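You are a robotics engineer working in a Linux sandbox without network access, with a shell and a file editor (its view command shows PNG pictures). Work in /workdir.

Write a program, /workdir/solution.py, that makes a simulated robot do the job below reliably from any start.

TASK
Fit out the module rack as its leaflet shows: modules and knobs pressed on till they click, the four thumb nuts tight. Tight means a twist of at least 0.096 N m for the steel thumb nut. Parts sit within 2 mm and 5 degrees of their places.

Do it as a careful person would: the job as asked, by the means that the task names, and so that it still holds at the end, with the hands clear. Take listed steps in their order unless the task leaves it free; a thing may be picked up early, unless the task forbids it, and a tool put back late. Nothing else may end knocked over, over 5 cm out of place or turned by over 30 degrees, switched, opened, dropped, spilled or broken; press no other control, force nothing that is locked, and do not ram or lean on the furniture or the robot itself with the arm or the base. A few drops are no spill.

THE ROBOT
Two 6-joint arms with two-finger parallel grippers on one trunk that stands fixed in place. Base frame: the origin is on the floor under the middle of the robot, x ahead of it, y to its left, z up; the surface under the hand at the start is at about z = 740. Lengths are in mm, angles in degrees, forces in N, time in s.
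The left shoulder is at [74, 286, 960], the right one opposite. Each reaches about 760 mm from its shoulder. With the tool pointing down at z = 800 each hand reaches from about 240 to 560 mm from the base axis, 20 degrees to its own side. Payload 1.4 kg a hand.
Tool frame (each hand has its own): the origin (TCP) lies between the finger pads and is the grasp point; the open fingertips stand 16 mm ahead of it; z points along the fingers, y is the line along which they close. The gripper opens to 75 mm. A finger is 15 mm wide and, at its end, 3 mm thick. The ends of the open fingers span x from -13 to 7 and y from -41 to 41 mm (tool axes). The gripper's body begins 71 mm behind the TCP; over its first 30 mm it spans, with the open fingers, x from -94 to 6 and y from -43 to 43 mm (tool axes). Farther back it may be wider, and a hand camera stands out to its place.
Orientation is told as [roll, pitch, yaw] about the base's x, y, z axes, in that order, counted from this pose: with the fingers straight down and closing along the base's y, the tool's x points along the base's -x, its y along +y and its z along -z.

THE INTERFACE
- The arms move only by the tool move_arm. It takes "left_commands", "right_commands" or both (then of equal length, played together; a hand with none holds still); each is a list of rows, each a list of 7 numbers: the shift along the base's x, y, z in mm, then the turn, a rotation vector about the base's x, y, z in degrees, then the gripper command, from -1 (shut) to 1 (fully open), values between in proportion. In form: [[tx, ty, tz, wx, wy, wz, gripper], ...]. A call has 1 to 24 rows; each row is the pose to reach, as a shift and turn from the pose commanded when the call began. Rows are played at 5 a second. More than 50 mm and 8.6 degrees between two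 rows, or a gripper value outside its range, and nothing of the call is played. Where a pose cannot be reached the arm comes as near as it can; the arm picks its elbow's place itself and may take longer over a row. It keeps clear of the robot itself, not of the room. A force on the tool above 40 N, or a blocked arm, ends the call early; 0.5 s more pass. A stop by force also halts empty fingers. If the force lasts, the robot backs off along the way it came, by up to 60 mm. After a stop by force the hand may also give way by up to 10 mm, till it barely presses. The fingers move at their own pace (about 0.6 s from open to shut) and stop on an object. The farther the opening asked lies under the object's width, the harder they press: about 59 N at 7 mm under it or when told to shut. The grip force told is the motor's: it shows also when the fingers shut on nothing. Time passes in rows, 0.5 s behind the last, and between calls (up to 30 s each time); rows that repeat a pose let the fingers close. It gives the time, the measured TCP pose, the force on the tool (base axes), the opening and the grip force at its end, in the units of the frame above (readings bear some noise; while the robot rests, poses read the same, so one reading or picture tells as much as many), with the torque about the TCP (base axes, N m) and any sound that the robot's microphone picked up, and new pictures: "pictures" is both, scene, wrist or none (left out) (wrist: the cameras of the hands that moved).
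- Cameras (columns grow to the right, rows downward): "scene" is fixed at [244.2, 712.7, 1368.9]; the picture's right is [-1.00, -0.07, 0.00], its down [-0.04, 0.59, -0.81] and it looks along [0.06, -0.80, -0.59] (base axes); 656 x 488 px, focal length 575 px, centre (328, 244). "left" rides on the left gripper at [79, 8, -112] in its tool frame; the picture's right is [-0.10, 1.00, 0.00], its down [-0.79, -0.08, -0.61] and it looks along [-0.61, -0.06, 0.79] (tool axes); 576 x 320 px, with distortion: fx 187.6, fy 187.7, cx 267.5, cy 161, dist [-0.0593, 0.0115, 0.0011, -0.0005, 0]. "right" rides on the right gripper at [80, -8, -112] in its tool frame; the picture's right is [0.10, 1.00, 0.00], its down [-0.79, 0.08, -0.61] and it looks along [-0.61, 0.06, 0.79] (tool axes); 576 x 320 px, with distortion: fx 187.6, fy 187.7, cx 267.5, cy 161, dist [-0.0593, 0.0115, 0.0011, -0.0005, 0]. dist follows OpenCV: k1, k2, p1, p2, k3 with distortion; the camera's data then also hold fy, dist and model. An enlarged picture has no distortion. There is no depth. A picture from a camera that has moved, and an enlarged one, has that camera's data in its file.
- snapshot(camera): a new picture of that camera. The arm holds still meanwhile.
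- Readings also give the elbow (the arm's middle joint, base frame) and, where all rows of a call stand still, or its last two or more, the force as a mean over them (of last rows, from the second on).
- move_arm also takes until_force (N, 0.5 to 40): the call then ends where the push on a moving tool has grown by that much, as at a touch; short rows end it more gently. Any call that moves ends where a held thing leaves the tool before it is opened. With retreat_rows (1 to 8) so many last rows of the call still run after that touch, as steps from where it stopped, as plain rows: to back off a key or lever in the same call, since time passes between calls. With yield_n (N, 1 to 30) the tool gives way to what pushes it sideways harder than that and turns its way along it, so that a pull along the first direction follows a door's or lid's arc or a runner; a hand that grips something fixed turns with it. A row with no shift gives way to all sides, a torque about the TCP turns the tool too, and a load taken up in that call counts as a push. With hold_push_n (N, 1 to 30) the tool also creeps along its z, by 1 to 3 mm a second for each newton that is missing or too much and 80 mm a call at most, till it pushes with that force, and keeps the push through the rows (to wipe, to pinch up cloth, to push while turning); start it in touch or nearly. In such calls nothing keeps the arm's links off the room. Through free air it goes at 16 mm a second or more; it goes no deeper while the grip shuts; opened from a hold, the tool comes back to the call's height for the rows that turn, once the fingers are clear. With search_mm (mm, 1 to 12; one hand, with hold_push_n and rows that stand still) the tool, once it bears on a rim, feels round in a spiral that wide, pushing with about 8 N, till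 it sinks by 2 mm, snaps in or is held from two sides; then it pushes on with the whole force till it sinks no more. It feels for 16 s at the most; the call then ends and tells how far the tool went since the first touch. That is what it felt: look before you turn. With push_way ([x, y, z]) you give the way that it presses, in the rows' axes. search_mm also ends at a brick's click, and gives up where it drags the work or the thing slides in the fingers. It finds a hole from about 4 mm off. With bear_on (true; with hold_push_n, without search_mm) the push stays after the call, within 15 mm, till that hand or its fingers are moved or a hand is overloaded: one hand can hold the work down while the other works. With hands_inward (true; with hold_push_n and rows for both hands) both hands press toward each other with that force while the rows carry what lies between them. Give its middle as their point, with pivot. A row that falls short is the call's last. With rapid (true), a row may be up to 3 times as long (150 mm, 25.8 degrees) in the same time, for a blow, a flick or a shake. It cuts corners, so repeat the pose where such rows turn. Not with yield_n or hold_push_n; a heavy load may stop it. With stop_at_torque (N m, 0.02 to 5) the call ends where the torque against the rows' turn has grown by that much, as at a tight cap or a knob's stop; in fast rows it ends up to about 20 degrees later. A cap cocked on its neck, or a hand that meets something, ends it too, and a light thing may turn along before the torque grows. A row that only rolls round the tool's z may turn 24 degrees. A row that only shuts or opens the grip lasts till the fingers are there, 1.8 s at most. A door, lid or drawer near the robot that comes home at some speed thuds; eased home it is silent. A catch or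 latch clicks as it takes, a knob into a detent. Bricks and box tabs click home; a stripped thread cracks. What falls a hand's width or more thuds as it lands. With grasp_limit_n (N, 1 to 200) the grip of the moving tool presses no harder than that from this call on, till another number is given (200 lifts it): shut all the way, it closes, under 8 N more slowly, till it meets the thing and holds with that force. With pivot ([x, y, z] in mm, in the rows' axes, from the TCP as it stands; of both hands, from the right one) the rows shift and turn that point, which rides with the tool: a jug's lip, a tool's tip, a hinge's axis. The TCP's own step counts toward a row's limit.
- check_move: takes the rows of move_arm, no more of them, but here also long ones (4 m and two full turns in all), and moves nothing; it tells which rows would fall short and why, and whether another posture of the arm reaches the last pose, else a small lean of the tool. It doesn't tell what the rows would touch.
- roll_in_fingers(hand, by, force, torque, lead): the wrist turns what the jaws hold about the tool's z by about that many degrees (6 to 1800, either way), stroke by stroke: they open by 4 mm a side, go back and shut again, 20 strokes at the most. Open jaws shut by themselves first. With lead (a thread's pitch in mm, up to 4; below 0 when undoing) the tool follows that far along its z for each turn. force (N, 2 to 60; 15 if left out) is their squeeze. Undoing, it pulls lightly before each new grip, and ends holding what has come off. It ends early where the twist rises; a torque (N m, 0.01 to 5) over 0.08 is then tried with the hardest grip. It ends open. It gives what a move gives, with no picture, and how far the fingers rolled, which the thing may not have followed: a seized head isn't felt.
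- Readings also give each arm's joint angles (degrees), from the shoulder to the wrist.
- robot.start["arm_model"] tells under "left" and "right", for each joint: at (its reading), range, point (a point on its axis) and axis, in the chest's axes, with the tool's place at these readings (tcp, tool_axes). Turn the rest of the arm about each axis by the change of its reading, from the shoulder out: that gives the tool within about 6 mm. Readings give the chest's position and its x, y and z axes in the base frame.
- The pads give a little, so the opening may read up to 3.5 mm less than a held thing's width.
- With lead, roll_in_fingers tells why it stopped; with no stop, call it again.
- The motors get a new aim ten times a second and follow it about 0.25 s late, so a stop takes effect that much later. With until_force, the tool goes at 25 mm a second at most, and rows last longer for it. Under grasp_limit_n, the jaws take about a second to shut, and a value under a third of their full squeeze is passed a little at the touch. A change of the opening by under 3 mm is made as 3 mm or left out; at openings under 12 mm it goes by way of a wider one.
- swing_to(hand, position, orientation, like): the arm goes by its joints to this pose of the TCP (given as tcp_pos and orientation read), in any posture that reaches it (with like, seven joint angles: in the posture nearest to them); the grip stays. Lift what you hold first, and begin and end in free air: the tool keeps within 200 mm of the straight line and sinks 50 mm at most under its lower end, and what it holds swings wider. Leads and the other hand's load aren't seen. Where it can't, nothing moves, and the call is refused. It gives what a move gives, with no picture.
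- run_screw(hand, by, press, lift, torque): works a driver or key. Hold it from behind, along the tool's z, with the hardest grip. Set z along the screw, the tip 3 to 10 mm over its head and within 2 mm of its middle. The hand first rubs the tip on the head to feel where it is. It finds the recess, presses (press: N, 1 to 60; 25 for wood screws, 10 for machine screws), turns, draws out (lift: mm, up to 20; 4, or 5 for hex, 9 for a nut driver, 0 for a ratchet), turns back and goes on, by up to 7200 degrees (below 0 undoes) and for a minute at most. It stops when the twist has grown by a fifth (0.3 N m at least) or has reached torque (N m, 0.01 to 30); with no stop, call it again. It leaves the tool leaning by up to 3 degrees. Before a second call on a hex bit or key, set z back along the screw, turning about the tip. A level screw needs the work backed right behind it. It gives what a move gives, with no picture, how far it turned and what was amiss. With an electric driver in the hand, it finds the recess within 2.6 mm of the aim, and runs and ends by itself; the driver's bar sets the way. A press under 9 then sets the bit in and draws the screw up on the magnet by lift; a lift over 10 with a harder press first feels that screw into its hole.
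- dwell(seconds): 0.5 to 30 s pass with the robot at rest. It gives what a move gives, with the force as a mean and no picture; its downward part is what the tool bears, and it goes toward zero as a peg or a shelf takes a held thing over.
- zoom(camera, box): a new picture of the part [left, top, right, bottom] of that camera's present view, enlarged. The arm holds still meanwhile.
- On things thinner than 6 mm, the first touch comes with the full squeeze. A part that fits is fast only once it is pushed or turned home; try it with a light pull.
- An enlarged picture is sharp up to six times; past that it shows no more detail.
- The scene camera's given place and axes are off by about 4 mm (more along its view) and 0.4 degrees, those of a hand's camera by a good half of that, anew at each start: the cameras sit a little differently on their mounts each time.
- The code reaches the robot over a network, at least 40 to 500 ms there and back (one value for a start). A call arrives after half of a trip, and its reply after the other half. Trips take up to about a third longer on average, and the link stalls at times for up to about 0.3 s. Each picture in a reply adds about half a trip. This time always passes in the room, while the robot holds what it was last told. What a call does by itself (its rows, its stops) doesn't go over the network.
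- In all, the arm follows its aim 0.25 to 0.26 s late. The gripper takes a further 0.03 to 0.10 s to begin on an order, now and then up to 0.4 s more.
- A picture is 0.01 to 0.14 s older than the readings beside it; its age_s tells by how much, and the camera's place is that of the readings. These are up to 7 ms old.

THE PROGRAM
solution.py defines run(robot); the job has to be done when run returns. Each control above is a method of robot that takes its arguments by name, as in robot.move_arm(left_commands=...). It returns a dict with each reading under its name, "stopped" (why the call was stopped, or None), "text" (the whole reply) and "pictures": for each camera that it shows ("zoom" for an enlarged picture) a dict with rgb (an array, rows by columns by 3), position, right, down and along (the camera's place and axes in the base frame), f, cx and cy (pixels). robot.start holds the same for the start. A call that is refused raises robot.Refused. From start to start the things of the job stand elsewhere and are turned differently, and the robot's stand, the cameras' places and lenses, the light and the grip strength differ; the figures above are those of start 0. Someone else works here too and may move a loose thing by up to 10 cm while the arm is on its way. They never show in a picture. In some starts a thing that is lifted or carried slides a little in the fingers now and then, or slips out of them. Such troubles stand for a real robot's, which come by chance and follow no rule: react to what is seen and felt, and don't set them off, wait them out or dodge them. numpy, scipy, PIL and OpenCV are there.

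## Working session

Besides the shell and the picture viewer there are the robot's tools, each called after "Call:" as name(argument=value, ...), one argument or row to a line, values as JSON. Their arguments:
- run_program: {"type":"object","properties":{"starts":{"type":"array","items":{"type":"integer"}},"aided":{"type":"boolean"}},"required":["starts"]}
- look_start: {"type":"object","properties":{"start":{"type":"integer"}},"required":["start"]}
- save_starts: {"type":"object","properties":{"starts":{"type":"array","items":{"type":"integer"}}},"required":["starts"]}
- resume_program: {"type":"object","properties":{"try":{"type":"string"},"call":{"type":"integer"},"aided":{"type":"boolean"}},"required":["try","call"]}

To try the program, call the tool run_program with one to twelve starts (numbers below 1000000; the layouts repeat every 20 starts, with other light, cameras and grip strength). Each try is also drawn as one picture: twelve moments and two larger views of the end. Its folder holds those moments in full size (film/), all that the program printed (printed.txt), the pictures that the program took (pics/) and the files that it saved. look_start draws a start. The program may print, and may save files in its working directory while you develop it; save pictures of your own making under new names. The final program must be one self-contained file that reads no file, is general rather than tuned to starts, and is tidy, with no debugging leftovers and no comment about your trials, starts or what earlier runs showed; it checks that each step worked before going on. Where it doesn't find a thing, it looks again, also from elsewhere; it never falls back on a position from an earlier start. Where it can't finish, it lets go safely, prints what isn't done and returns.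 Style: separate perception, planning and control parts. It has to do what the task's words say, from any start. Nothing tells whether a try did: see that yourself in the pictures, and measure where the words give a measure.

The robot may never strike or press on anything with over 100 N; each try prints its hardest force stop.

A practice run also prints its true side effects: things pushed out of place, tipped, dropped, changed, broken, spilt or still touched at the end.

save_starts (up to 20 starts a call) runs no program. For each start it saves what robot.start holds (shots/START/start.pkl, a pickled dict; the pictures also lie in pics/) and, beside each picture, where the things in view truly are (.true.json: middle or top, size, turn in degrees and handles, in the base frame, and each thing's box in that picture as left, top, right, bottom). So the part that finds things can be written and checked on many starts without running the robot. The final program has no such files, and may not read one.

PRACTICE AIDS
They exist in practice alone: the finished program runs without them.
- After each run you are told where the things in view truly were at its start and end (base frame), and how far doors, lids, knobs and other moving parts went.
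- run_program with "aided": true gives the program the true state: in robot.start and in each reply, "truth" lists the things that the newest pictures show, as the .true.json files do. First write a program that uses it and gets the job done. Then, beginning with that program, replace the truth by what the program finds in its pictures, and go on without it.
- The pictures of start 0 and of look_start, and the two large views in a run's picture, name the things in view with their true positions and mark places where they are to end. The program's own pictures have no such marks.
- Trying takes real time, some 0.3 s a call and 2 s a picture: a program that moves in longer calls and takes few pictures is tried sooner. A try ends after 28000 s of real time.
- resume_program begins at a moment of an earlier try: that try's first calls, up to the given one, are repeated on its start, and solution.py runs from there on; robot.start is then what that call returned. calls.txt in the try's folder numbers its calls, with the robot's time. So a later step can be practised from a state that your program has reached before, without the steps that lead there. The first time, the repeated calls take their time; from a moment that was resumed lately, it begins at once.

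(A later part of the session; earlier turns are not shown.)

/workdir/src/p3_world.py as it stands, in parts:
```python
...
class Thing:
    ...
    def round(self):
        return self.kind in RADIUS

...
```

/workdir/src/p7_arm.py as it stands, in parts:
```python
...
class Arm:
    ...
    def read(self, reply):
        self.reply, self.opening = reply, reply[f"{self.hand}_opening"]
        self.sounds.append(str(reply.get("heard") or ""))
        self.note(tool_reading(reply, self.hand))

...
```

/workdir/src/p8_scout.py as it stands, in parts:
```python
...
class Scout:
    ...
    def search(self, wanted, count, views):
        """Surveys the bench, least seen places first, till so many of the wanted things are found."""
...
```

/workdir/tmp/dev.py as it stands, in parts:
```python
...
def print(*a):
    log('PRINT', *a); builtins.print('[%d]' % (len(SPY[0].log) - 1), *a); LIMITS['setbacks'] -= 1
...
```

```bash
cd /workdir; cat src/p7_arm.py; cat src/p8_scout.py
```

```text
# ======================================================================================================
# Control: arms and cameras
# ======================================================================================================

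class Setback(Exception):
    """A step did not work out; it may be tried anew."""


def tool_reading(reply, hand):
    turn = Rotation.from_euler("xyz", reply[f"{hand}_orientation"], degrees=True).as_matrix()
    return pose(reply[f"{hand}_tcp_pos"], turn @ TOOL_DOWN)


class Arm:
    """Moves one hand to true poses, making up for the arm's errors and for the friction in its joints."""

    FRICTION = np.array([0.3, 0.7, 0.55, 0.45, 0.45, 0.4]) * DEG     # how far a joint trails its command
    STIFFNESS = np.array([80, 80, 80, 10, 10, 10]) * 1e3             # N mm for each radian that it is held back
    WIDEST, FULL_GRIP = 75.0, 200.0

    def __init__(self, robot, world, hand):
        self.robot, self.world, self.hand, self.errors = robot, world, hand, world.errors[hand]
        self.white = None
        self.grip = 1.0
        self.sounds = []
        self.read(robot.start)
        self.aim = self.q.copy()            # the joint angles last commanded
        self.aim_known = True
        self.slack = np.zeros(6)            # the middle of the range of commands over which each joint sticks

    @property
    def q(self):
        return self.world.joints[self.hand]

    @property
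    def pose(self):
        return self.world.pose(self.hand)

    def call(self, name, **arguments):
        try:
            return getattr(self.robot, name)(**arguments)
        except self.robot.Refused as refusal:
            raise Setback(f"{name} was refused: {refusal}") from refusal

    def read(self, reply):
        self.reply, self.opening = reply, reply[f"{self.hand}_opening"]
        self.sounds.append(str(reply.get("heard") or ""))
        self.note(tool_reading(reply, self.hand))

    def note(self, reading):
        q = joints_for(self.hand, reading)
        if np.isnan(q).any():
            told = np.array(self.reply[f"{self.hand}_joint angles"]) - [0, 0, 0, 90, 0, 90, 0]
            q = told[[0, 1, 3, 4, 5, 6]] * [-SIDE[self.hand], 1, 1, 1, SIDE[self.hand], -SIDE[self.hand]] * DEG
        self.world.arm_moved(self.hand, q)

    def clicked(self):
        """Whether something has clicked home since this was last asked."""
        sounds, self.sounds = " ".join(self.sounds), []
        return "snap" in sounds or "click" in sounds

    def send(self, aims, **options):
        """Plays joint commands as rows."""
        pace = 3.0 if options.get("rapid") else 1.35
        aims = [q for a, b in zip([self.aim, *aims], aims) for q in joint_steps(self.hand, [a, b], pace) or [b]]
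        for first in range(0, len(aims), 24):
            origin, batch = forward(self.hand, self.aim), aims[first:first + 24]
            twists = [twist_to(origin, forward(self.hand, q)) for q in batch]
            rows = [[float(v) for v in (*twist[:3], *twist[3:] / DEG, self.grip)] for twist in twists]
            self.read(self.call("move_arm", **{f"{self.hand}_commands": rows}, **options))
            trouble = self.reply["stopped"] or next((self.reply[key] for key in self.reply if "reach" in key), None)
            if trouble:
                self.aim, self.aim_known = self.q + self.slack, False
                raise Setback(f"the {self.hand} arm stopped: {trouble}")
            self.aim = batch[-1]

    def regain_aim(self):
        """After a stop the commanded pose is unknown; a swing to where the hand is makes it known again."""
        q = np.clip(self.q, JOINT_LOW, JOINT_HIGH)
        T = forward(self.hand, q)
        turn = Rotation.from_matrix(T[:3, :3] @ TOOL_DOWN.T).as_euler("xyz", degrees=True)
        with contextlib.suppress(Setback):
            self.read(self.call("swing_to", hand=self.hand, position=T[:3, 3].tolist(), orientation=turn.tolist(),
                                like=self.reply[f"{self.hand}_joint angles"]))
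            self.aim, self.aim_known, self.slack = q, True, np.zeros(6)

    def leads(self, path):
        """The commands that make the joints follow a path of readings in spite of their friction."""
        lead, aims = np.clip(self.aim - self.q - self.slack, -self.FRICTION, self.FRICTION), []
        for before, q in zip([self.q, *path], path):
            lead = np.clip(lead + 4 * (q - before), -self.FRICTION, self.FRICTION)
            aims.append(q + self.slack + lead)
        return aims

    def follow(self, path, wait=0, free=True, **options):
        """Goes along a path of readings, after some rows of rest.

        In free air it then waits for the arm to stop swaying, and learns how the joints trail.
        """
        if len(path) == 0:
            return
        before, aims = self.q, self.leads(path)
        self.send([self.aim] * wait + aims + aims[-1:] * (4 if free else 1), **options)
        if free:
            moved = (np.abs(self.q - before) > 0.08 * DEG) & (np.abs(aims[-1] - path[-1] - self.slack) > 0.99 * self.FRICTION)
            slack, trail = self.slack + 0.5 * moved * (path[-1] - self.q), self.aim - self.q
            self.slack = np.clip(np.clip(slack, trail - 1.4 * self.FRICTION, trail + 1.4 * self.FRICTION), -4 * DEG, 4 * DEG)

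    def joints_at(self, T):
        q = self.errors.joints(T, self.world.sense[self.hand])
        if joint_room(q) < -2 * DEG:
            raise Setback(f"the {self.hand} arm does not reach that pose")
        return q

    def line(self, start, T, pace):
        """Readings along the straight line between two true poses, pace mm a row."""
        twist = twist_to(start, T)
        count = int(np.ceil(max(np.linalg.norm(twist[:3]) / pace, np.linalg.norm(twist[3:]) / (3 * DEG), 1)))
        return [self.joints_at(nudged(start, twist * k / count)) for k in range(1, count + 1)]

    def go(self, T, pace=10.0, free=True):
        self.follow(self.line(self.pose, T, pace), free=free)

    def settle(self, T, within, tries):
        """Goes to a pose again as long as it is missed by more than so many mm."""
        for _ in range(tries):
            if np.linalg.norm((self.pose - T)[:3, 3]) > within:
                self.go(T)

    def dip(self, T, rise, depth):
        """Lifts the hand to rise above a pose and lets it down gently, at most to depth below it."""
        top = raised(T, rise)
        up = self.line(self.pose, top, 8.0)
        self.follow(up + up[-1:] + self.line(top, shifted(T, -depth * EZ), 3.5), free=False)

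    def press(self, T, point, *forces):
        """Pushes down at a point with about so many N in turn, while something keeps the tool near a pose."""
        q = self.joints_at(T)
        reach = lever(point - T[:3, 3]) @ jacobian(self.hand, q)
        give = reach[2] * (1 / self.STIFFNESS + self.errors.values[ArmErrors.FLEX] / 1000)
        goals = [q + self.slack - force * give for force in forces]
        self.send([aim for a, b in zip([self.aim, *goals], goals) for aim in (*np.linspace(a, b, 4)[1:], b, b)])

    def drag(self, way, length):
        """Goes so far along a way against a steady load, adding step by step to the command what the joints fall short."""
        start = self.pose
        for _ in range(24):
            gone = (self.pose - start)[:3, 3] @ way
            if gone > length - 2:
                break
            goal = self.aim + self.joints_at(shifted(start, min(gone + 6, length) * way)) - self.q
            self.send([(self.aim + goal) / 2, goal])

    def points(self):
        """Points on the hand and on what it holds."""
        held, width = self.world.held(self.hand), max(self.opening, (self.grip + 1) / 2 * self.WIDEST)
        return np.vstack([hand_points(self.world.mount(self.hand), width), *([carry(held.local, held.shape.skin)] if held else [])])

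    def above(self, T):
        """The pose over another from which the hand can travel, or the highest that it reaches."""
        lift = terrain_of(self.world).lift_needed(T[None], self.points())[0]
        for height in np.linspace(max(lift, 0), 0, 12):
            if joint_room(self.errors.joints(raised(T, height)), EASY_LOW if height > 1.5 * HOVER else JOINT_LOW) > 0:
                break
        return raised(T, height)

    def rise(self):
        top = self.above(self.pose)
        if top[2, 3] > self.pose[2, 3] + 8:
            start = raised(self.pose, min(20, top[2, 3] - self.pose[2, 3]))
            self.follow(self.line(self.pose, start, 7.0) + self.line(start, top, 20.0))
        if not self.aim_known:
            self.regain_aim()

    def travel(self, T):
        """Goes to a true pose over everything in the way."""
        self.travel_by_joints(self.joints_at(T))

    def travel_by_joints(self, goal):
        self.rise()
        self.follow(plan_way(self.errors, terrain_of(self.world), self.q, goal, self.points()))

    def park(self):
        goal = PARKED * [SIDE[self.hand], 1, 1, 1, 1, 1]
        if np.abs(goal - self.q).max() > 5 * DEG:
            self.travel_by_joints(goal)

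    def open_to(self, width):
        """Sets the opening that the fingers take from the next row on."""
        self.grip = float(np.clip(2 * width / self.WIDEST - 1, -1, 1))

    def work_fingers(self, width, rows=4, force=FULL_GRIP):
        self.open_to(width)
        self.send([self.aim] * rows, grasp_limit_n=force)

    def snapshot(self):
        data = self.call("snapshot", camera=self.hand)["pictures"][self.hand]
        if self.white is None:
            self.white = white_of(data["rgb"])
        return self.take_in(data)

    def zoom(self, towards, times):
        """An enlarged picture round a direction, given as tangents of angles from the camera's axis."""
        lens = self.robot.start["pictures"][self.hand]
        size = np.array(lens["rgb"].shape[1::-1])
        half = size / (2 * times)
        middle = np.clip([lens["cx"], lens["cy"]] + lens["f"] * towards * (1 - 0.05 * min(towards @ towards, 2)),
                         half, size - half)
        box = [int(v) for v in (*middle - half, *middle + half)]
        return self.take_in(self.call("zoom", camera=self.hand, box=box)["pictures"]["zoom"])

    def take_in(self, data):
        self.note(camera_pose(data) @ inverse(self.world.mounts[self.hand]))
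        picture = Picture(data, self.white)
        picture.T, picture.hand = self.world.camera(self.hand), (hand_shape(self.opening), self.pose)
        return picture


# ======================================================================================================
# Control: looking for things
# ======================================================================================================

class Scout:
    """Leads the hands' cameras to where they find the things, and keeps the estimates fresh."""

    OVERLOOKS = [(370, 90, -15, 12), (400, 170, -40, 15), (330, 20, -35, 18), (420, 120, 15, 15)]     # x, y, yaw, tilt
    HINT, LIKELY, CERTAIN = 0.27, 0.42, 0.55        # shares of a thing's edges that have to be found

    def __init__(self, world, arms):
        self.world, self.arms, self.hand = world, arms, HANDS[0]
        self.album = []                 # survey pictures, taken since anything was last moved
        self.refuted = []               # places that looked like a part from afar, but not from close by

    def use(self, hand):
        """Clears the bench of the other arm."""
        for other, arm in self.arms.items():
            if other != hand:
                arm.park()
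        self.hand = hand
        return self.arms[hand]

    def observe(self, arm, picture):
        scores = self.world.observe(picture, arm.hand, arm.opening)
        for thing in scores:
            score = max(score for part, score in scores.items() if part is thing or (part.parent is thing and part.fitted))
            if picture.f > 1.2 * np.linalg.norm(self.world.middle(thing) - picture.eye):
                thing.doubts = thing.doubts + 1 if score < 0.7 * POOR_MATCH else 0
        return scores

    def look(self, arm, point, times):
        """Takes in an enlarged picture round a point; returns it, and how well the things in it matched."""
        local = carry(inverse(self.world.camera(arm.hand)), point)
        picture = arm.zoom(local[:2] / local[2], times)
        return picture, self.observe(arm, picture)

    def viewpoints(self, hand, centre, low, high, count=2500):
        terrain = terrain_of(self.world)
        return Viewpoints(self.world, terrain, hand, centre + low, centre + high + (terrain.unknown_base - BOARD_Z) * EZ, count)

    def best_viewpoint(self, centre, low, high, rate):
        """Of the poses with a camera in a box, the one that is rated best: its hand and pose."""
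        options = [(0.0, None, None)]
        for hand in HANDS:
            views = self.viewpoints(hand, centre, low, high)
            if len(views.poses):
                rating = rate(views) * views.nearness * (1.0 if hand == self.hand else 0.65)
                options.append((rating.max(), hand, views.poses[rating.argmax()]))
        return max(options, key=lambda option: option[0])[1:]

    def go_to_look(self, hand, T):
        arm = self.use(hand)
        arm.rise()
        arm.open_to(LOOKING_WIDTH)
        with contextlib.suppress(Setback):      # a look from where the arm got to will do
            arm.travel(T)
        return arm

    # ---- Tying the arms to the room

    def prepare(self, scene):
        world, fits = self.world, []
        for picture in self.overviews(scene):
            fits += filter(None, [find_rack(world, picture)])
            if fits and fits[-1].score > self.CERTAIN:
                break
        fit = max(fits, key=lambda fit: fit.score, default=None)
        if fit is None or fit.score < self.LIKELY:
            raise Setback("the rack is not to be seen")
        world.site = pose((*fit.T[:2, 3], BOARD_Z), rots(2, np.arctan2(fit.T[1, 0], fit.T[0, 0])))
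        world.put(world.rack, world.site, spread((40, 40, 0.1), (0.05, 0.05, 8)))
        for hand in HANDS:
            self.calibrate(hand, 4)
            world.site = world.pose(world.rack)
        world.anchor(world.board)

    def overviews(self, scene):
        """Pictures in which to look for the rack: that of the fixed camera first, then wide ones from the hands."""
        picture = Picture(scene, white_of(scene["rgb"]))
        picture.hand = STAND, np.eye(4)
        yield picture
        for hand, (x, y, yaw, tilt) in itertools.product(HANDS, self.OVERLOOKS):
            side = SIDE[hand]
            yield self.go_to_look(hand, pose((x, y * side, 1010), tool_axes(yaw * side * DEG, tilt * DEG))).snapshot()

    def calibrate(self, hand, count):
        """Looks at the rack from so many postures, which ties this arm's readings to the room."""
        sighted = 0
        for _ in range(count + 5):
            sighted += self.sight_rack(self.go_to_look(hand, self.telling_view(hand)))
            if sighted == count:
                return
        raise Setback(f"the {hand} hand does not see the rack")

    def telling_view(self, hand):
        """Of some poses from which the whole rack is seen, the one in which the arm's errors are least known."""
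        world, rack = self.world, self.world.pose(self.world.rack)
        views = self.viewpoints(hand, rack[:3, 3], [-280, -300, 230], [120, 300, 350], 4000)
        corners = carry(rack, [(x, y, STUD_TOP) for x in (-70, 70) for y in (-98, 98)])
        usable = np.argsort(-np.minimum(views.worth(corners, WIDE_WINDOW).min(1), 0.25), kind="stable")[:25]
        rates = np.zeros((len(usable), 6, len(world.P)))
        for rate, q, T in zip(rates, views.joints[usable], views.poses[usable]):
            rate[:, world.arm_slot[hand]] = lever(rack[:3, 3] - T[:3, 3]) @ world.errors[hand].rate(q, 0.0)
        rates = (rates - world.rate(world.rack)) * np.repeat([1, 150], 3)[:, None]
        return views.poses[usable[((rates @ world.P) * rates).sum((1, 2)).argmax()]]

    def sight_rack(self, arm):
        """Finds the rack afresh in a wide picture; tells whether it was there."""
        world, wide = self.world, arm.snapshot()
        for near in (world.pose(world.rack), None):
            fit = find_rack(world, wide, near)
            if fit and fit.score > self.CERTAIN:
                break
        else:
            return False
        if np.linalg.norm((fit.T - world.pose(world.rack))[:2, 3]) > 90:
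            world.loosen(world.rack, (150, 150, 0), (0, 0, 15))
        world.seen_at(arm.hand, world.rack, inverse(wide.T) @ fit.T, 4 * fit.covariance + spread(1, 0.3))
        self.observe(arm, wide)
        if not world.board.found:
            guess = world.pose(world.rack) @ pose((-60, 0, 0))
            level = best_guesses(world.board.shape, [guess], world.solids(), [wide], 40, 1)[0]
            world.put(world.board, level, spread((5, 5, 0.1), (0.05, 0.05, 1)))
        self.look(arm, world.middle(world.rack), 2)
        return True

    def regain_bearings(self):
        """Allows for a rack that has moved and for arms that are not where they are thought to be."""
        self.world.loosen(self.world.rack, (30, 30, 0), (0, 0, 8))
        for hand in HANDS:
            self.world.doubt_arm(hand)
            self.calibrate(hand, 3)

    # ---- Searching

    def take_stock(self):
        """Finds all the parts, so that no hand runs into one; what is not plain from afar is looked at closely."""
        parts = self.world.parts
        for views in [(8, 12)] + [(0, 4)] * 6:
            self.search(parts, len(parts), views)
            for thing in parts:
                if thing.found and not thing.sure and thing.score < (0.8 if thing.kind == "nut" else 0.65):
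                    self.examine(thing)
            if all(thing.found for thing in parts):
                return

    def search(self, wanted, count, views):
        """Surveys the bench, least seen places first, till so many of the wanted things are found."""
        world, unread, tried = self.world, list(self.album), []
        for taken in itertools.count():
            for picture in self.album[-1:]:
                self.spot_modules(picture)
            done = taken == views[1]
            while unread and (done or all(module.found for module in world.modules.values())):
                self.spot_small_parts(unread.pop(), tried)
            if done or (taken >= views[0] and sum(thing.plain for thing in wanted) >= count):
                return
            picture = self.survey([thing for thing in wanted if not thing.plain])
            self.album.append(picture)
            unread.append(picture)

    def survey(self, missing):
        """Takes the picture that best shows the places where the missing things may still be."""
        world, terrain = self.world, terrain_of(self.world)
        x, y = (np.arange(low + 12, high - 5, 20) for low, high in SEARCH_AREA.T)
        places = carry(world.site, [(a, b, 0) for a in x for b in y])
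        places[:, 2] = world.floor(places) + 8
        places = places[terrain.at(places) < places[:, 2] + 12]
        odds = 1.0 + 5 * behind_rack(world, places)
        for thing in missing:
            if thing.last_place is not None:
                odds += 30 * np.exp(-(np.linalg.norm((places - thing.last_place)[:, :2], axis=1) / 110) ** 4)
        for picture in self.album:
            odds *= 1 - 0.97 * np.minimum(1.3 * terrain.shown(picture, places), 1)
        hand, T = self.best_viewpoint(world.site[:3, 3], [-280, -380, 190], [160, 380, 330],
                                      lambda views: views.worth(places, SURVEY_WINDOW) @ odds)
        if hand is None:
            raise Setback("no hand gets to a place from which to search")
        arm = self.go_to_look(hand, T)
        picture = arm.zoom(SURVEY_WINDOW.mean(0), 2)
        self.observe(arm, picture)
        return picture

    def spot_modules(self, picture):
        """A patch of a module's colour that does not show enough of it gets a look of its own."""
        world = self.world
        for module in world.modules.values():
            place = None if module.found else module_spot(world, picture, module.colour)
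            if place is None or self.is_refuted(place, 20) or self.accept(Verdict(world, [module], place, [picture], 35), self.LIKELY):
                continue
            closer = self.view_of(place, 70, 2, [])
            again = module_spot(world, closer, module.colour) if closer else None
            if again is None or not self.accept(Verdict(world, [module], again, [closer], 40, []), self.LIKELY):
                self.refuted.append(place)

    def spot_small_parts(self, picture, tried):
        world = self.world
        for _, place, colours in sorted(small_spots(world, picture), key=lambda spot: -spot[0] - 5 * bool(spot[2]))[:14]:
            things = [knob for knob in world.knobs if knob.colour in colours]
            things = things or [min(world.nuts, key=lambda nut: nut.score + nut.sure)]
            things = [thing for thing in things if not thing.sure]
            if things and not self.is_refuted(place, 10) and sum(np.linalg.norm(place - spot) < 9 for spot in tried) < 3:
                tried.append(place)
                verdict = Verdict(world, things, place, self.album, 8)
                if verdict.score and verdict.merit > verdict.thing.score:
                    self.accept(verdict, self.HINT if colours else self.LIKELY)

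    def is_refuted(self, place, within):
        return any(np.linalg.norm((place - spot)[:2]) < within for spot in self.refuted)

    def accept(self, verdict, least):
        """Takes a thing to lie as the verdict says, if it matches well enough and nothing else lies there."""
        world = self.world
        if verdict.score <= least:
            return False
        thing, middle = verdict.thing, carry(verdict.fit.T, verdict.thing.shape.middle)
        rivals = [other for other in world.parts
                  if other.loose and other is not thing and np.linalg.norm(world.middle(other) - middle) < 12]
        if any(other.sure or other.score > verdict.merit - 0.05 for other in rivals):
            return False
        for other in rivals:
            world.forget(other)
        world.put(thing, verdict.fit.T, verdict.fit.covariance + spread((1.2, 1.2, 0), (0, 0, 0.5)))
        thing.score = verdict.merit
        return True

    def view_of(self, place, radius, times, earlier):
        """A close picture of a place, from another side than the earlier ones; None if no camera gets there."""
        def rate(views):
            rays = unit(views.eyes - place)
            rating = views.worth(place + level_shifts(radius, radius), CLOSE_WINDOW).mean(1) ** 2
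            rating *= 1 - 0.9 * np.maximum(rays[:, 2] - 0.7, 0)
            for picture in earlier:
                rating *= np.minimum(np.linalg.norm(rays - unit(picture.eye - place), axis=1), 1.0)
            return rating / np.linalg.norm(views.eyes - place, axis=1)

        hand, T = self.best_viewpoint(place, [-230, -230, 150], [200, 230, 270], rate)
        return self.look(self.go_to_look(hand, T), place, times)[0] if hand else None

    def examine(self, thing):
        """Looks closely at where a thing is thought to lie, from more sides till it is clear what lies there and how."""
        world, place, pictures = self.world, self.world.middle(thing), []
        rivals = [other for other in world.knobs if other.colour == thing.colour and not other.sure and thing.round]
        was_there, hints = thing.plain, [world.pose(thing)]
        world.forget(thing)
        for count in range(1, 5):
            picture = self.view_of(place, 6, 4, pictures) if thing.round else self.view_of(place, 45, 2, pictures)
            if picture is None:
                break
            pictures.append(picture)
            verdict = Verdict(world, rivals or [thing], place, pictures, 12 if thing.round else 25, hints)
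            clear = verdict.lead > (0.1, 0.07, 0.055, 0.03 * thing.round)[count - 1]
            if clear and self.accept(verdict, self.CERTAIN - (0.015 if thing.kind == "nut" else 0.04) * (count - 1)):
                verdict.thing.sure = True
                return
            if verdict.score < 0.15 + 0.07 * count and count > was_there:
                break
            hints += [verdict.fit.T] if verdict.score else []
        self.refuted.append(place)
        if was_there:
            self.album = [picture for picture in self.album if not picture.holds(picture.project(place)[0])]

    def locate(self, things):
        """One of these things, once it is known where and how it lies, and where the modules are."""
        world, modules = self.world, list(self.world.modules.values())
        for _ in range(6):
            for thing in world.parts:
                if thing.loose and thing.doubts > 1:
                    self.examine(thing)
            if not all(module.found for module in modules):
                self.search(modules, len(modules), (0, 6))
            if not any(thing.plain for thing in things):
                self.search(things, 1, (0, 3 if len(self.album) > 9 else 10))
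            found = [thing for thing in things if thing.found]
            if not found:
                break
            thing = max(found, key=lambda thing: (not thing.loose, thing.sure, thing.plain, world.middle(thing)[1]))
            if thing.sure:
                return thing
            self.examine(thing)
        self.album, self.refuted = [], []
        raise Setback(f"the {things[0]} is not to be seen")

    # ---- Keeping track

    def note_fall(self, thing):
        """A thing has slipped out; it has to be searched for, and a module may have knocked its neighbours."""
        world = self.world
        world.forget(thing)
        self.album, self.refuted, thing.fallen = [], [], True
        for other in world.parts if thing.kind == "module" else ():
            if other.loose and np.linalg.norm((world.middle(other) - thing.last_place)[:2]) < 200:
                world.loosen(other, (2, 2, 0), (0, 0, 2))
                other.sure, other.doubts = False, 0 if other.round else 2

    def confirm(self, arm, thing, times):
        """Refines the place of a loose thing from over it, and makes sure that it and the modules have not moved."""
        world = self.world
        world.loosen(thing, (0.7, 0.7, 0), (0, 0, 0.7))
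        picture, scores = self.look(arm, world.middle(thing), times)
        if scores.get(thing, 1.0) < POOR_MATCH and not terrain_of(world, [thing]).hides(picture.eye[None], world.middle(thing))[0]:
            thing.sure = False
            raise Setback(f"the {thing} is not as it was last seen")
        if any(module.loose and module.doubts > 1 for module in world.modules.values()):
            raise Setback("a module is not where it was last seen")

    def track(self, arm, thing, point, times):
        """Refines the pose of a held thing, which may have slid, and of what is to be seen round a point."""
        world = self.world
        world.loosen(thing, (0.1, 0.1, 0.7), 0.4)
        picture, scores = self.look(arm, point, times)
        if scores.get(thing, 0.0) < self.CERTAIN:
            fit = find_held(world, thing, picture)
            if fit and fit.score > max(scores.get(thing, 0.0) + 0.08, self.LIKELY):
                world.put(thing, inverse(arm.pose) @ fit.T, spread(0.3, 0.7), arm.hand)
                world.loosen(thing, (0.3, 0.3, 2), 1)
                scores = self.observe(arm, picture)
        return scores
```

```bash
cd /workdir; cat > tmp/felt.py <<'E'
import re,glob,sys,numpy as np
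rows=[]
for f in sorted(glob.glob('runs/03[0-6]_start*/trace.txt')):
    L=open(f).read().split('\n'); thing=None; dips=[]
    for i,l in enumerate(L):
        m=re.search(r'PICKED (.*?) \[',l)
        if m: thing=m.group(1)
        m=re.search(r' dip .* gap \[(.*?)\]',l)
        if m: dips.append([float(x) for x in m.group(1).split()])
        elif ' felt ' in l:
            rows.append((f.split('/')[1],l.split(']')[0][1:],thing,float(l.split()[-1]),dips)); dips=[]
        elif ' go ' in l or 'press' in l: dips=[]
for kind in ('nut','large','small'):
    r=[x for x in rows if kind in x[2]]
    v=np.array([x[3] for x in r]); n=np.array([len(x[4]) for x in r])
    print(kind,len(v),np.percentile(v,[0,1,5,25,50,75,95,99,100]).round(1),np.bincount(n))
    for x in r:
        if x[3]<-2.5 or (len(x[4])>1 and np.ptp([d[2] for d in x[4]])>2.5): print('  ',x)
E
python3 tmp/felt.py | cut -c1-200; grep -n "entry" src/p[0-6]*.py | head; grep -n "def felt" -A14 src/p3_world.py
```

```text
nut 172 [-4.1 -3.5 -2.8 -0.2  0.2  0.7  1.9  2.6  3. ] [  0 143  15  14]
   ('032_start225', '335', 'thumb nut', -0.62, [[0.1, -0.2, 4.8], [0.3, -0.5, 4.7], [-0.6, 1.6, 7.4]])
   ('033_start254', '415', 'thumb nut', -3.5, [[1.4, 0.0, 8.0], [0.6, 0.2, 4.9], [0.9, 0.6, 4.5]])
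   ('035_start276', '456', 'thumb nut', -4.09, [[-1.9, -1.0, 3.9]])
   ('035_start279', '507', 'thumb nut', -3.09, [[-0.0, 0.4, 4.8], [-0.2, 0.2, 5.0], [0.0, 0.5, 4.9]])
   ('035_start279', '647', 'thumb nut', -0.16, [[0.8, 1.3, 4.8], [0.8, 0.0, 4.6], [-1.3, 3.7, 7.8]])
   ('035_start294', '298', 'thumb nut', 0.14, [[0.4, 0.9, 5.0], [-0.2, -0.7, 4.8], [1.8, 3.4, 8.1]])
   ('036_start300', '339', 'thumb nut', -2.85, [[-1.2, -0.3, 8.9], [1.3, 0.7, 5.3], [0.5, 1.2, 5.2]])
   ('036_start304', '366', 'thumb nut', -2.78, [[1.3, 1.0, 5.3], [1.3, 0.7, 4.9], [1.4, 0.8, 5.2]])
   ('036_start304', '610', 'thumb nut', -3.18, [[0.0, -0.0, 4.7], [0.3, -0.5, 5.1], [0.1, -0.3, 4.8]])
   ('036_start309', '555', 'thumb nut', -2.98, [[-1.6, -1.2, 5.0]])
   ('036_start309', '562', 'thumb nut', -0.27, [[-0.8, -0.5, 10.8], [5.7, 1.1, 7.7]])
   ('036_start309', '583', 'thumb nut', 0.0, [[-0.5, -0.2, 10.8], [5.3, 1.3, 8.0]])
   ('036_start311', '277', 'thumb nut', 0.09, [[0.9, -0.2, 4.7], [0.8, -0.3, 4.6], [4.3, 1.8, 8.1]])
   ('036_start314', '342', 'thumb nut', -3.14, [[0.7, -0.6, 7.4], [1.2, 0.3, 7.5], [0.6, -1.4, 4.9]])
   ('036_start315', '606', 'thumb nut', -3.6, [[1.1, -0.3, 7.8], [0.8, -0.4, 4.8], [0.6, -0.2, 4.4]])
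   ('036_start317', '549', 'thumb nut', -2.98, [[-1.4, -0.2, 5.3], [-1.5, -0.6, 4.9], [-1.9, 0.1, 5.0]])
large 145 [-11.   -6.8  -1.8  -1.   -0.7  -0.2   0.4   1.4   1.7] [  0 134   6   5]
   ('032_start130', '857', 'green large knob', -2.59, [[-0.6, 1.6, 9.3], [0.8, 1.1, 9.0], [-0.4, 2.4, 8.8]])
   ('032_start221', '624', 'red large knob', -10.97, [[1.2, 1.3, 5.4], [1.7, 1.0, 0.4]])
   ('032_start224', '689', 'red large knob', -7.5, [[1.0, 0.4, 3.7], [0.8, 0.0, 2.7], [0.7, 0.0, 3.9]])
   ('032_start224', '804', 'yellow large knob', -1.78, [[-1.2, -0.2, 3.4], [-1.2, -0.5, 4.1], [-0.4, 0.1, 9.6]])
   ('035_start276', '845', 'yellow large knob', -0.7, [[0.4, 0.5, 7.1], [0.0, -3.0, 10.7]])
   ('036_start311', '671', 'red large knob', -0.22, [[0.6, 1.5, 11.3], [-0.4, -0.9, 2.3], [2.2, 3.0, 11.2]])
   ('036_start315', '939', 'yellow large knob', -6.01, [[0.9, -1.6, 5.4]])
small 134 [-9.1 -7.1 -2.7 -1.4 -0.8 -0.4  0.3  1.2  2. ] [  0 106   7  21]
   ('032_start220', '801', 'blue small knob', -1.28, [[1.3, -0.1, 9.6], [-0.9, -1.2, 4.7], [0.0, 2.0, 10.1]])
   ('032_start225', '839', 'blue small knob', -1.21, [[0.6, 0.3, 6.3], [0.1, 0.4, 3.5], [4.2, 1.7, 10.2]])
   ('032_start226', '865', 'blue small knob', -1.44, [[0.0, 0.6, 8.3], [-0.7, 0.2, 6.4], [2.1, 3.2, 10.0]])
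   ('033_start253', '922', 'blue small knob', -6.79, [[1.2, -0.6, 7.1], [0.9, -1.5, 5.6], [1.2, -0.3, 4.6]])
   ('033_start258', '923', 'red small knob', -5.21, [[-0.8, 1.0, 9.3], [-0.2, -1.5, 9.8], [1.1, 0.2, 6.2]])
   ('033_start258', '989', 'yellow small knob', -2.7, [[0.1, 0.1, 3.5], [-0.7, -0.2, 4.0], [-0.3, 1.7, 8.7]])
   ('033_start259', '822', 'red small knob', -2.7, [[-2.3, 3.5, 8.7]])
   ('033_start259', '914', 'green small knob', -4.26, [[1.3, 0.7, 10.9], [-0.6, -0.1, 8.8], [0.4, 1.2, 7.1]])
   ('034_start272', '1021', 'blue small knob', -0.76, [[-0.2, 0.8, 3.9], [-0.8, -0.3, 4.5], [-1.3, 3.5, 10.6]])
   ('036_start304', '893', 'red small knob', -2.15, [[0.3, -0.8, 5.4], [0.1, -0.6, 2.4], [-0.1, 1.1, 9.3]])
   ('036_start307', '1101', 'green small knob', -0.22, [[-1.2, 0.6, 4.8], [3.1, -1.8, 11.2]])
   ('036_start309', '938', 'yellow small knob', -0.66, [[0.1, 0.1, 5.4], [0.9, -1.5, 10.4], [2.6, 1.1, 10.7]])
   ('036_start310', '975', 'blue small knob', -9.09, [[-0.4, 0.5, 10.0], [-0.6, 0.5, 5.9], [-1.1, -0.2, 2.3]])
   ('036_start310', '1012', 'blue small knob', -7.25, [[-6.2, -4.1, 4.2], [-6.3, -4.2, 3.8], [-5.6, -4.7, 4.2]])
   ('036_start311', '796', 'red small knob', -1.28, [[1.1, 1.1, 5.3], [0.1, 0.2, 4.0], [3.5, 1.6, 10.1]])
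   ('036_start311', '831', 'blue small knob', -1.15, [[0.6, -0.3, 4.2], [-0.1, 0.8, 10.2], [-2.0, 5.2, 10.2]])
   ('036_start311', '932', 'green small knob', -2.04, [[1.3, 0.4, 6.7], [0.3, -1.7, 8.9], [1.3, 1.3, 9.4]])
   ('036_start317', '1133', 'green small knob', -0.79, [[1.1, -0.0, 10.9], [0.1, 0.3, 3.4], [2.5, 1.0, 10.6]])
   ('036_start318', '913', 'blue small knob', -6.06, [[0.5, -0.2, 6.1], [0.6, -0.9, 5.0], [0.6, -0.8, 5.3]])
   ('036_start318', '980', 'green small knob', -2.66, [[-0.0, -0.8, 9.7], [-0.3, -0.1, 3.0], [-0.8, 0.5, 8.7]])
src/p4_find.py:205:        _, picture, ray = rated.pop(int(np.argmax([entry[0] for entry in rated])))
src/p4_find.py:207:        for entry in rated:
src/p4_find.py:208:            entry[0] *= min(1.0, 0.4 + angle_between(ray, entry[2]))
src/p4_find.py:240:        fits.sort(key=lambda entry: -entry[0].score)
src/p6_plan.py:8:Seat = namedtuple("Seat", "base local entry")
src/p6_plan.py:252:        costs = costs + leaning(tools, 15 if final else 35) + effort(world, hand, tools, self.seat.entry + 14 if final else HOVER)
195:    def felt(self, thing, base, gap):
196-        """Takes in that a thing touched another when it was thought to be gap above it."""
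197-        row = self.relative_rate(thing, base)[2]
198-        gain = self.P @ row / (row @ self.P @ row + 0.35 ** 2)
199-        self.apply(-gain * gap)
200-        self.P -= np.outer(gain, row @ self.P)
201-
202-    def anchor(self, thing):
203-        """Takes a thing's pose as exact, so that the frame of all estimates stops drifting."""
204-        shared = self.P[:, thing.slot]
205-        self.P = self.P - shared @ np.linalg.solve(shared[thing.slot], shared.T)
206-
207-    def floor(self, point):
208-        """The height of the board or the table under a point."""
209-        over = np.abs(carry(inverse(self.pose(self.board)), point)[..., :2]) < BOARD_HALF
```

```bash
cd /workdir; cp -r src src_bak7; grep -n "clicked\|sounds" src/*.py tmp/dev.py tmp/drop.py | cut -c1-150; cat tmp/ed1.py; sed -n 1,200p tmp/dev.py
```

```text
src/p7_arm.py:27:        self.sounds = []
src/p7_arm.py:49:        self.sounds.append(str(reply.get("heard") or ""))
src/p7_arm.py:59:    def clicked(self):
src/p7_arm.py:60:        """Whether something has clicked home since this was last asked."""
src/p7_arm.py:61:        sounds, self.sounds = " ".join(self.sounds), []
src/p7_arm.py:62:        return "snap" in sounds or "click" in sounds
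src/p9_job.py:201:        """Leaves the part on its seat; tells whether it clicked home."""
src/p9_job.py:209:        arm.clicked()
src/p9_job.py:287:    """Presses at a point of a part ever harder, taking the load off each time; tells whether it clicked."""
src/p9_job.py:291:            if arm.clicked():
src/p9_job.py:293:    return arm.clicked()
src/p9_job.py:297:    """Checks the parts that sit on their seats, and pushes home those that have not clicked."""
src/p9_job.py:310:    def inspect(self, arm, thing, seat, clicked):
src/p9_job.py:315:        thing.fitted = clicked and not thing.doubts
src/p9_job.py:316:        if thing.doubts and not clicked:
src/p9_job.py:334:        clicked = push_till_click(arm, arm.pose, carry(arm.pose, FINGERTIP_Z * EZ), thing)
src/p9_job.py:336:        if self.inspect(arm, thing, seat, clicked) < 1.0 and thing.found:
src/p9_job.py:510:            clicked = Mounting(handler, arm, thing, seat, move.target).carry_out()
src/p9_job.py:511:            finisher.inspect(arm, thing, seat, clicked)
import re
def sub(f,a,b,n=1):
    p='/workdir/src/'+f; s=open(p).read(); assert s.count(a)>=1,(f,a); assert n==0 or s.count(a)==n,(f,a,s.count(a)); open(p,'w').write(s.replace(a,b))


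# ---- development harness ----
import pickle, time, traceback, builtins
np.set_printoptions(precision=1, suppress=True, linewidth=200)
D6 = np.array([1, 1, 1, 57.3, 57.3, 57.3])
SPY = []; JOB = []
def log(*a):
    with open('trace.txt', 'a') as f: builtins.print('[%d]' % (len(SPY[0].log) - 1), *[('%.2f' % x if isinstance(x, (float, np.floating)) else x) for x in a], file=f)
class Abort(BaseException): pass
LIMITS = dict(setbacks=14, clock=4500)
def print(*a):
    log('PRINT', *a); builtins.print('[%d]' % (len(SPY[0].log) - 1), *a); LIMITS['setbacks'] -= 1
class Spy:
    def __init__(s, robot):
        s._r = robot; s.start = robot.start; s.Refused = robot.Refused; s.log = [('start', {}, s.strip(robot.start), None)]; SPY[:] = [s]; s.clock = 0
    def strip(s, r):
        d = {k: v for k, v in r.items() if k not in ('pictures', 'text')}
        d['pictures'] = {c: {k: v for k, v in p.items() if k != 'rgb'} for c, p in r.get('pictures', {}).items()}
        return d
    def __getattr__(s, name):
        def call(**kw):
            if LIMITS['setbacks'] < 0 or s.clock > LIMITS['clock']: raise Abort()
            r = getattr(s._r, name)(**kw); s.log.append((name, kw, s.strip(r), {})); s.clock = r.get('clock', s.clock)
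            if name != 'zoom' and name != 'snapshot' and extras(r): log('    !', extras(r))
            return r
        return call
    def save(s): pickle.dump(s.log, open('log.pkl', 'wb'))
def extras(r):
    usual = ('tcp_pos','orientation','contact_force','moment','opening','grip_force','joint angles','elbow','chest','clock','text','truth','pictures','allow a turn','mean force','stops so far','stopped in row')
    return {k: v for k, v in r.items() if v is not None and not any(u in k for u in usual)}
def status(arm):
    r = arm.reply; h = arm.hand
    return f"F{np.array(r[h+'_contact_force'])} Mz {r[h+'_moment'][2]} op {r[h+'_opening']}"
def overlay(world, p, name):
    solids = world.solids() + [p.hand]; E = Edges(p, solids, range(len(solids))).search(3)
    im = np.ascontiguousarray(np.clip(p.image[:, :, ::-1] * 1.3, 0, 255).astype(np.uint8)); miss, w, _ = E.compare([T for _, T in solids], 1.0)
    for px, ww in zip(E.pixels, w): cv2.circle(im, tuple(int(v) for v in np.round(px * 16)), 14, (0, 255, 0) if ww > .4 else (255, 0, 255), -1, cv2.LINE_AA, 4)
    cv2.imwrite(name, im, [cv2.IMWRITE_JPEG_QUALITY, 85])
def short(t): return ''.join(w[0] for w in str(t).split()) if t.kind not in ('rack','board') else t.kind[0].upper()
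def inrack(world, p): return carry(inverse(world.pose(world.rack)), p)
def tilt_of(T): return 'a%.0f' % (np.arccos(np.clip(T[2, 2], -1, 1)) / DEG)
def hpose(T): return 'yaw%.0f tilt%.0f roll%.0f' % (np.arctan2(-T[0, 1], T[1, 1]) / DEG, np.arcsin(-T[2, 0]) / DEG, np.arcsin(T[2, 1]) / DEG)
def dump(world):
    for t in world.parts:
        if t.found: log('PART', str(t).replace(' ', '_'), inrack(world, world.middle(t)), tilt_of(world.pose(t)), t.score, 'sure' * t.sure, 'fitted' * t.fitted)
def wrap(cls, name, after=None, before=None):
    old = getattr(cls, name) if cls else globals()[name]
    def new(*a, **k):
        t0 = time.process_time(); m = before(*a, **k) if before else None
        r = old(*a, **k)
        if after: after(r, m, time.process_time() - t0, *a, **k)
        return r
    setattr(cls, name, new) if cls else globals().__setitem__(name, new)
def _saw(sc, m, cpu, w, picture, hand, opening):
    held = w.held(hand)
    log('    see', hand[0], 'f%.0f' % picture.f, 'cam', twist_to(m[0], picture.T) * D6, ' '.join(short(t) + '%.2f' % v for t, v in sc.items()), *(['held', twist_to(m[1], held.local) * D6] if held else []))
    overlay(w, picture, 'o%04d.jpg' % (len(SPY[0].log) - 1))
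wrap(World, 'observe', _saw, lambda w, p, h, o: (w.camera(h), w.held(h).local if w.held(h) else None))
wrap(Verdict, '__init__', lambda r, m, cpu, v, w, things, place, pics, span, *a: v.score and log('    verdict', inrack(w, place).round(), span, 'n%d' % len(v.views), v.thing, tilt_of(v.fit.T), v.score, v.lead, *(["cpu", cpu] if cpu > 3 else [])))
wrap(None, 'find_rack', lambda r, m, cpu, w, p, near=None: log('  find_rack', near is not None, *([r.score, r.T[:3, 3]] if r else []), 'cpu', cpu))
wrap(None, 'leaning_fits', lambda r, m, cpu, w, t, *a: r and log('    leaning', r[0].score, inrack(w, carry(r[0].T, t.shape.middle)).round(), r[0].T[2, :3]))
wrap(None, 'find_held', lambda r, m, cpu, w, t, p: log('    find_held', *([r.score, twist_to(w.pose(t), r.T) * D6] if r else [])))
wrap(Scout, 'prepare', lambda r, m, cpu, s, scene: log('PREPARED', SPY[0].clock, 'cpu', cpu, s.world.site[:3, 3]))
wrap(Scout, 'search', lambda r, m, cpu, s, wanted, *a: (log('SEARCHED', len(wanted), SPY[0].clock, 'cpu', cpu), len(wanted) > 4 and dump(s.world)))
wrap(Scout, 'examine', lambda r, m, cpu, s, t: log(' examined', t, *([inrack(s.world, s.world.middle(t)), tilt_of(s.world.pose(t)), t.score] if t.found else ['REFUTED', m])), lambda s, t: inrack(s.world, s.world.middle(t)))
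def _plan(mv, m, cpu, p, *a):
    if mv is None: return log(' NOPLAN', p.thing)
    log(' PLAN', p.thing, 'final' if mv.final else 'via', 'cost %.1f/%.1f' % (mv.cost, mv.grasp.cost), mv.grasp.hand, 'w%.0f/%.0f' % (mv.grasp.width, mv.grasp.opening), hpose(mv.grasp.tool), '->', inrack(p.world, mv.target[:3, 3]).round(), tilt_of(mv.target), hpose(mv.target @ inverse(mv.grasp.held)), 'cpu %.0f' % cpu)
wrap(Planner, 'next_move', _plan); wrap(Planner, 'aside', _plan); wrap(Planner, 'as_taken', _plan)
wrap(None, 'plan_snatch', lambda g, m, cpu, w, t, *a: (g or cpu > 0.2) and log(' SNATCH', t, *a, *([g.hand, 'cost', g.cost, 'w%.0f/%.0f' % (g.width, g.opening), hpose(g.tool)] if g else [None])))
wrap(None, 'plan_strokes', lambda r, m, cpu, *a: log(' STROKES', *([r[0], len(r[1]), hpose(r[1][0]), hpose(r[1][-1])] if r else [None])))
wrap(Arm, 'go', lambda r, m, cpu, arm, T, *a, **k: log('   go', twist_to(T, arm.pose) * D6))
wrap(Arm, 'dip', lambda r, m, cpu, arm, T, rise, depth: log('   dip', twist_to(T, arm.pose) * D6, *(['gap', MOUNT[0].gap()] if MOUNT else []), status(arm)))
wrap(Arm, 'press', lambda r, m, cpu, arm, T, point, *force: log('   press', force, twist_to(T, arm.pose) * D6, *(['gap', MOUNT[0].gap()] if MOUNT else []), status(arm)))
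wrap(Arm, 'work_fingers', lambda r, m, cpu, arm, *a: log('   fingers', status(arm), 'moved', (arm.pose - m)[:3, 3]), lambda arm, *a: arm.pose)
wrap(Arm, 'follow', lambda r, m, cpu, arm, path, wait=0, free=True, **k: k.get('rapid') and not free and log('   stroke', status(arm), 'lag', twist_to(arm.errors.tool(path[-1], 0.), arm.pose) * D6))
wrap(Finisher, 'height', lambda r, m, cpu, f, arm, t, *a: log('   height', r))
wrap(Tightening, 'pull_tight', lambda r, m, cpu, t: log('   TIGHT', r))
wrap(World, 'felt', lambda r, m, cpu, w, t, b, gap: log('   felt', gap))
MOUNT = []
wrap(Mounting, 'carry_out', lambda r, m, cpu, mo: (MOUNT.clear(), log(' MOUNTED', mo.thing, r, SPY[0].clock)), lambda mo: MOUNT.__setitem__(slice(None), [mo]))
wrap(Handler, 'pick', lambda r, m, cpu, h, t, g: log(' PICKED', t, twist_to(g.held, t.local) * D6, SPY[0].clock), lambda *a: MOUNT.clear())
wrap(Handler, 'set_down', lambda r, m, cpu, h, arm, t, T: log(' SET', t, SPY[0].clock), lambda *a: MOUNT.clear())
wrap(Job, 'fit', lambda r, m, cpu, j, *item: (log('FIT', *item, r, SPY[0].clock, 'cpu', cpu), SPY[0].save()))
_run = run
def run(robot):
    spy = Spy(robot)
    try: _run(spy)
    except Abort: log('ABORT'); builtins.print('ABORT')
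    except Exception: log(traceback.format_exc()); builtins.print(traceback.format_exc())
    finally: spy.save(); log('END', spy.clock, 'cpu', time.process_time())
wrap(Handler, 'draw_rack', lambda r, m, cpu, h, *a: log(' DRAWN', twist_to(m, h.world.pose(h.world.rack)) * D6, SPY[0].clock), lambda h, *a: h.world.pose(h.world.rack))
wrap(Arm, 'drag', lambda r, m, cpu, arm, *a: log('   drag', twist_to(m, arm.pose) * D6, 'lead', (arm.aim - arm.q) / DEG, status(arm)), lambda arm, *a: arm.pose)
```

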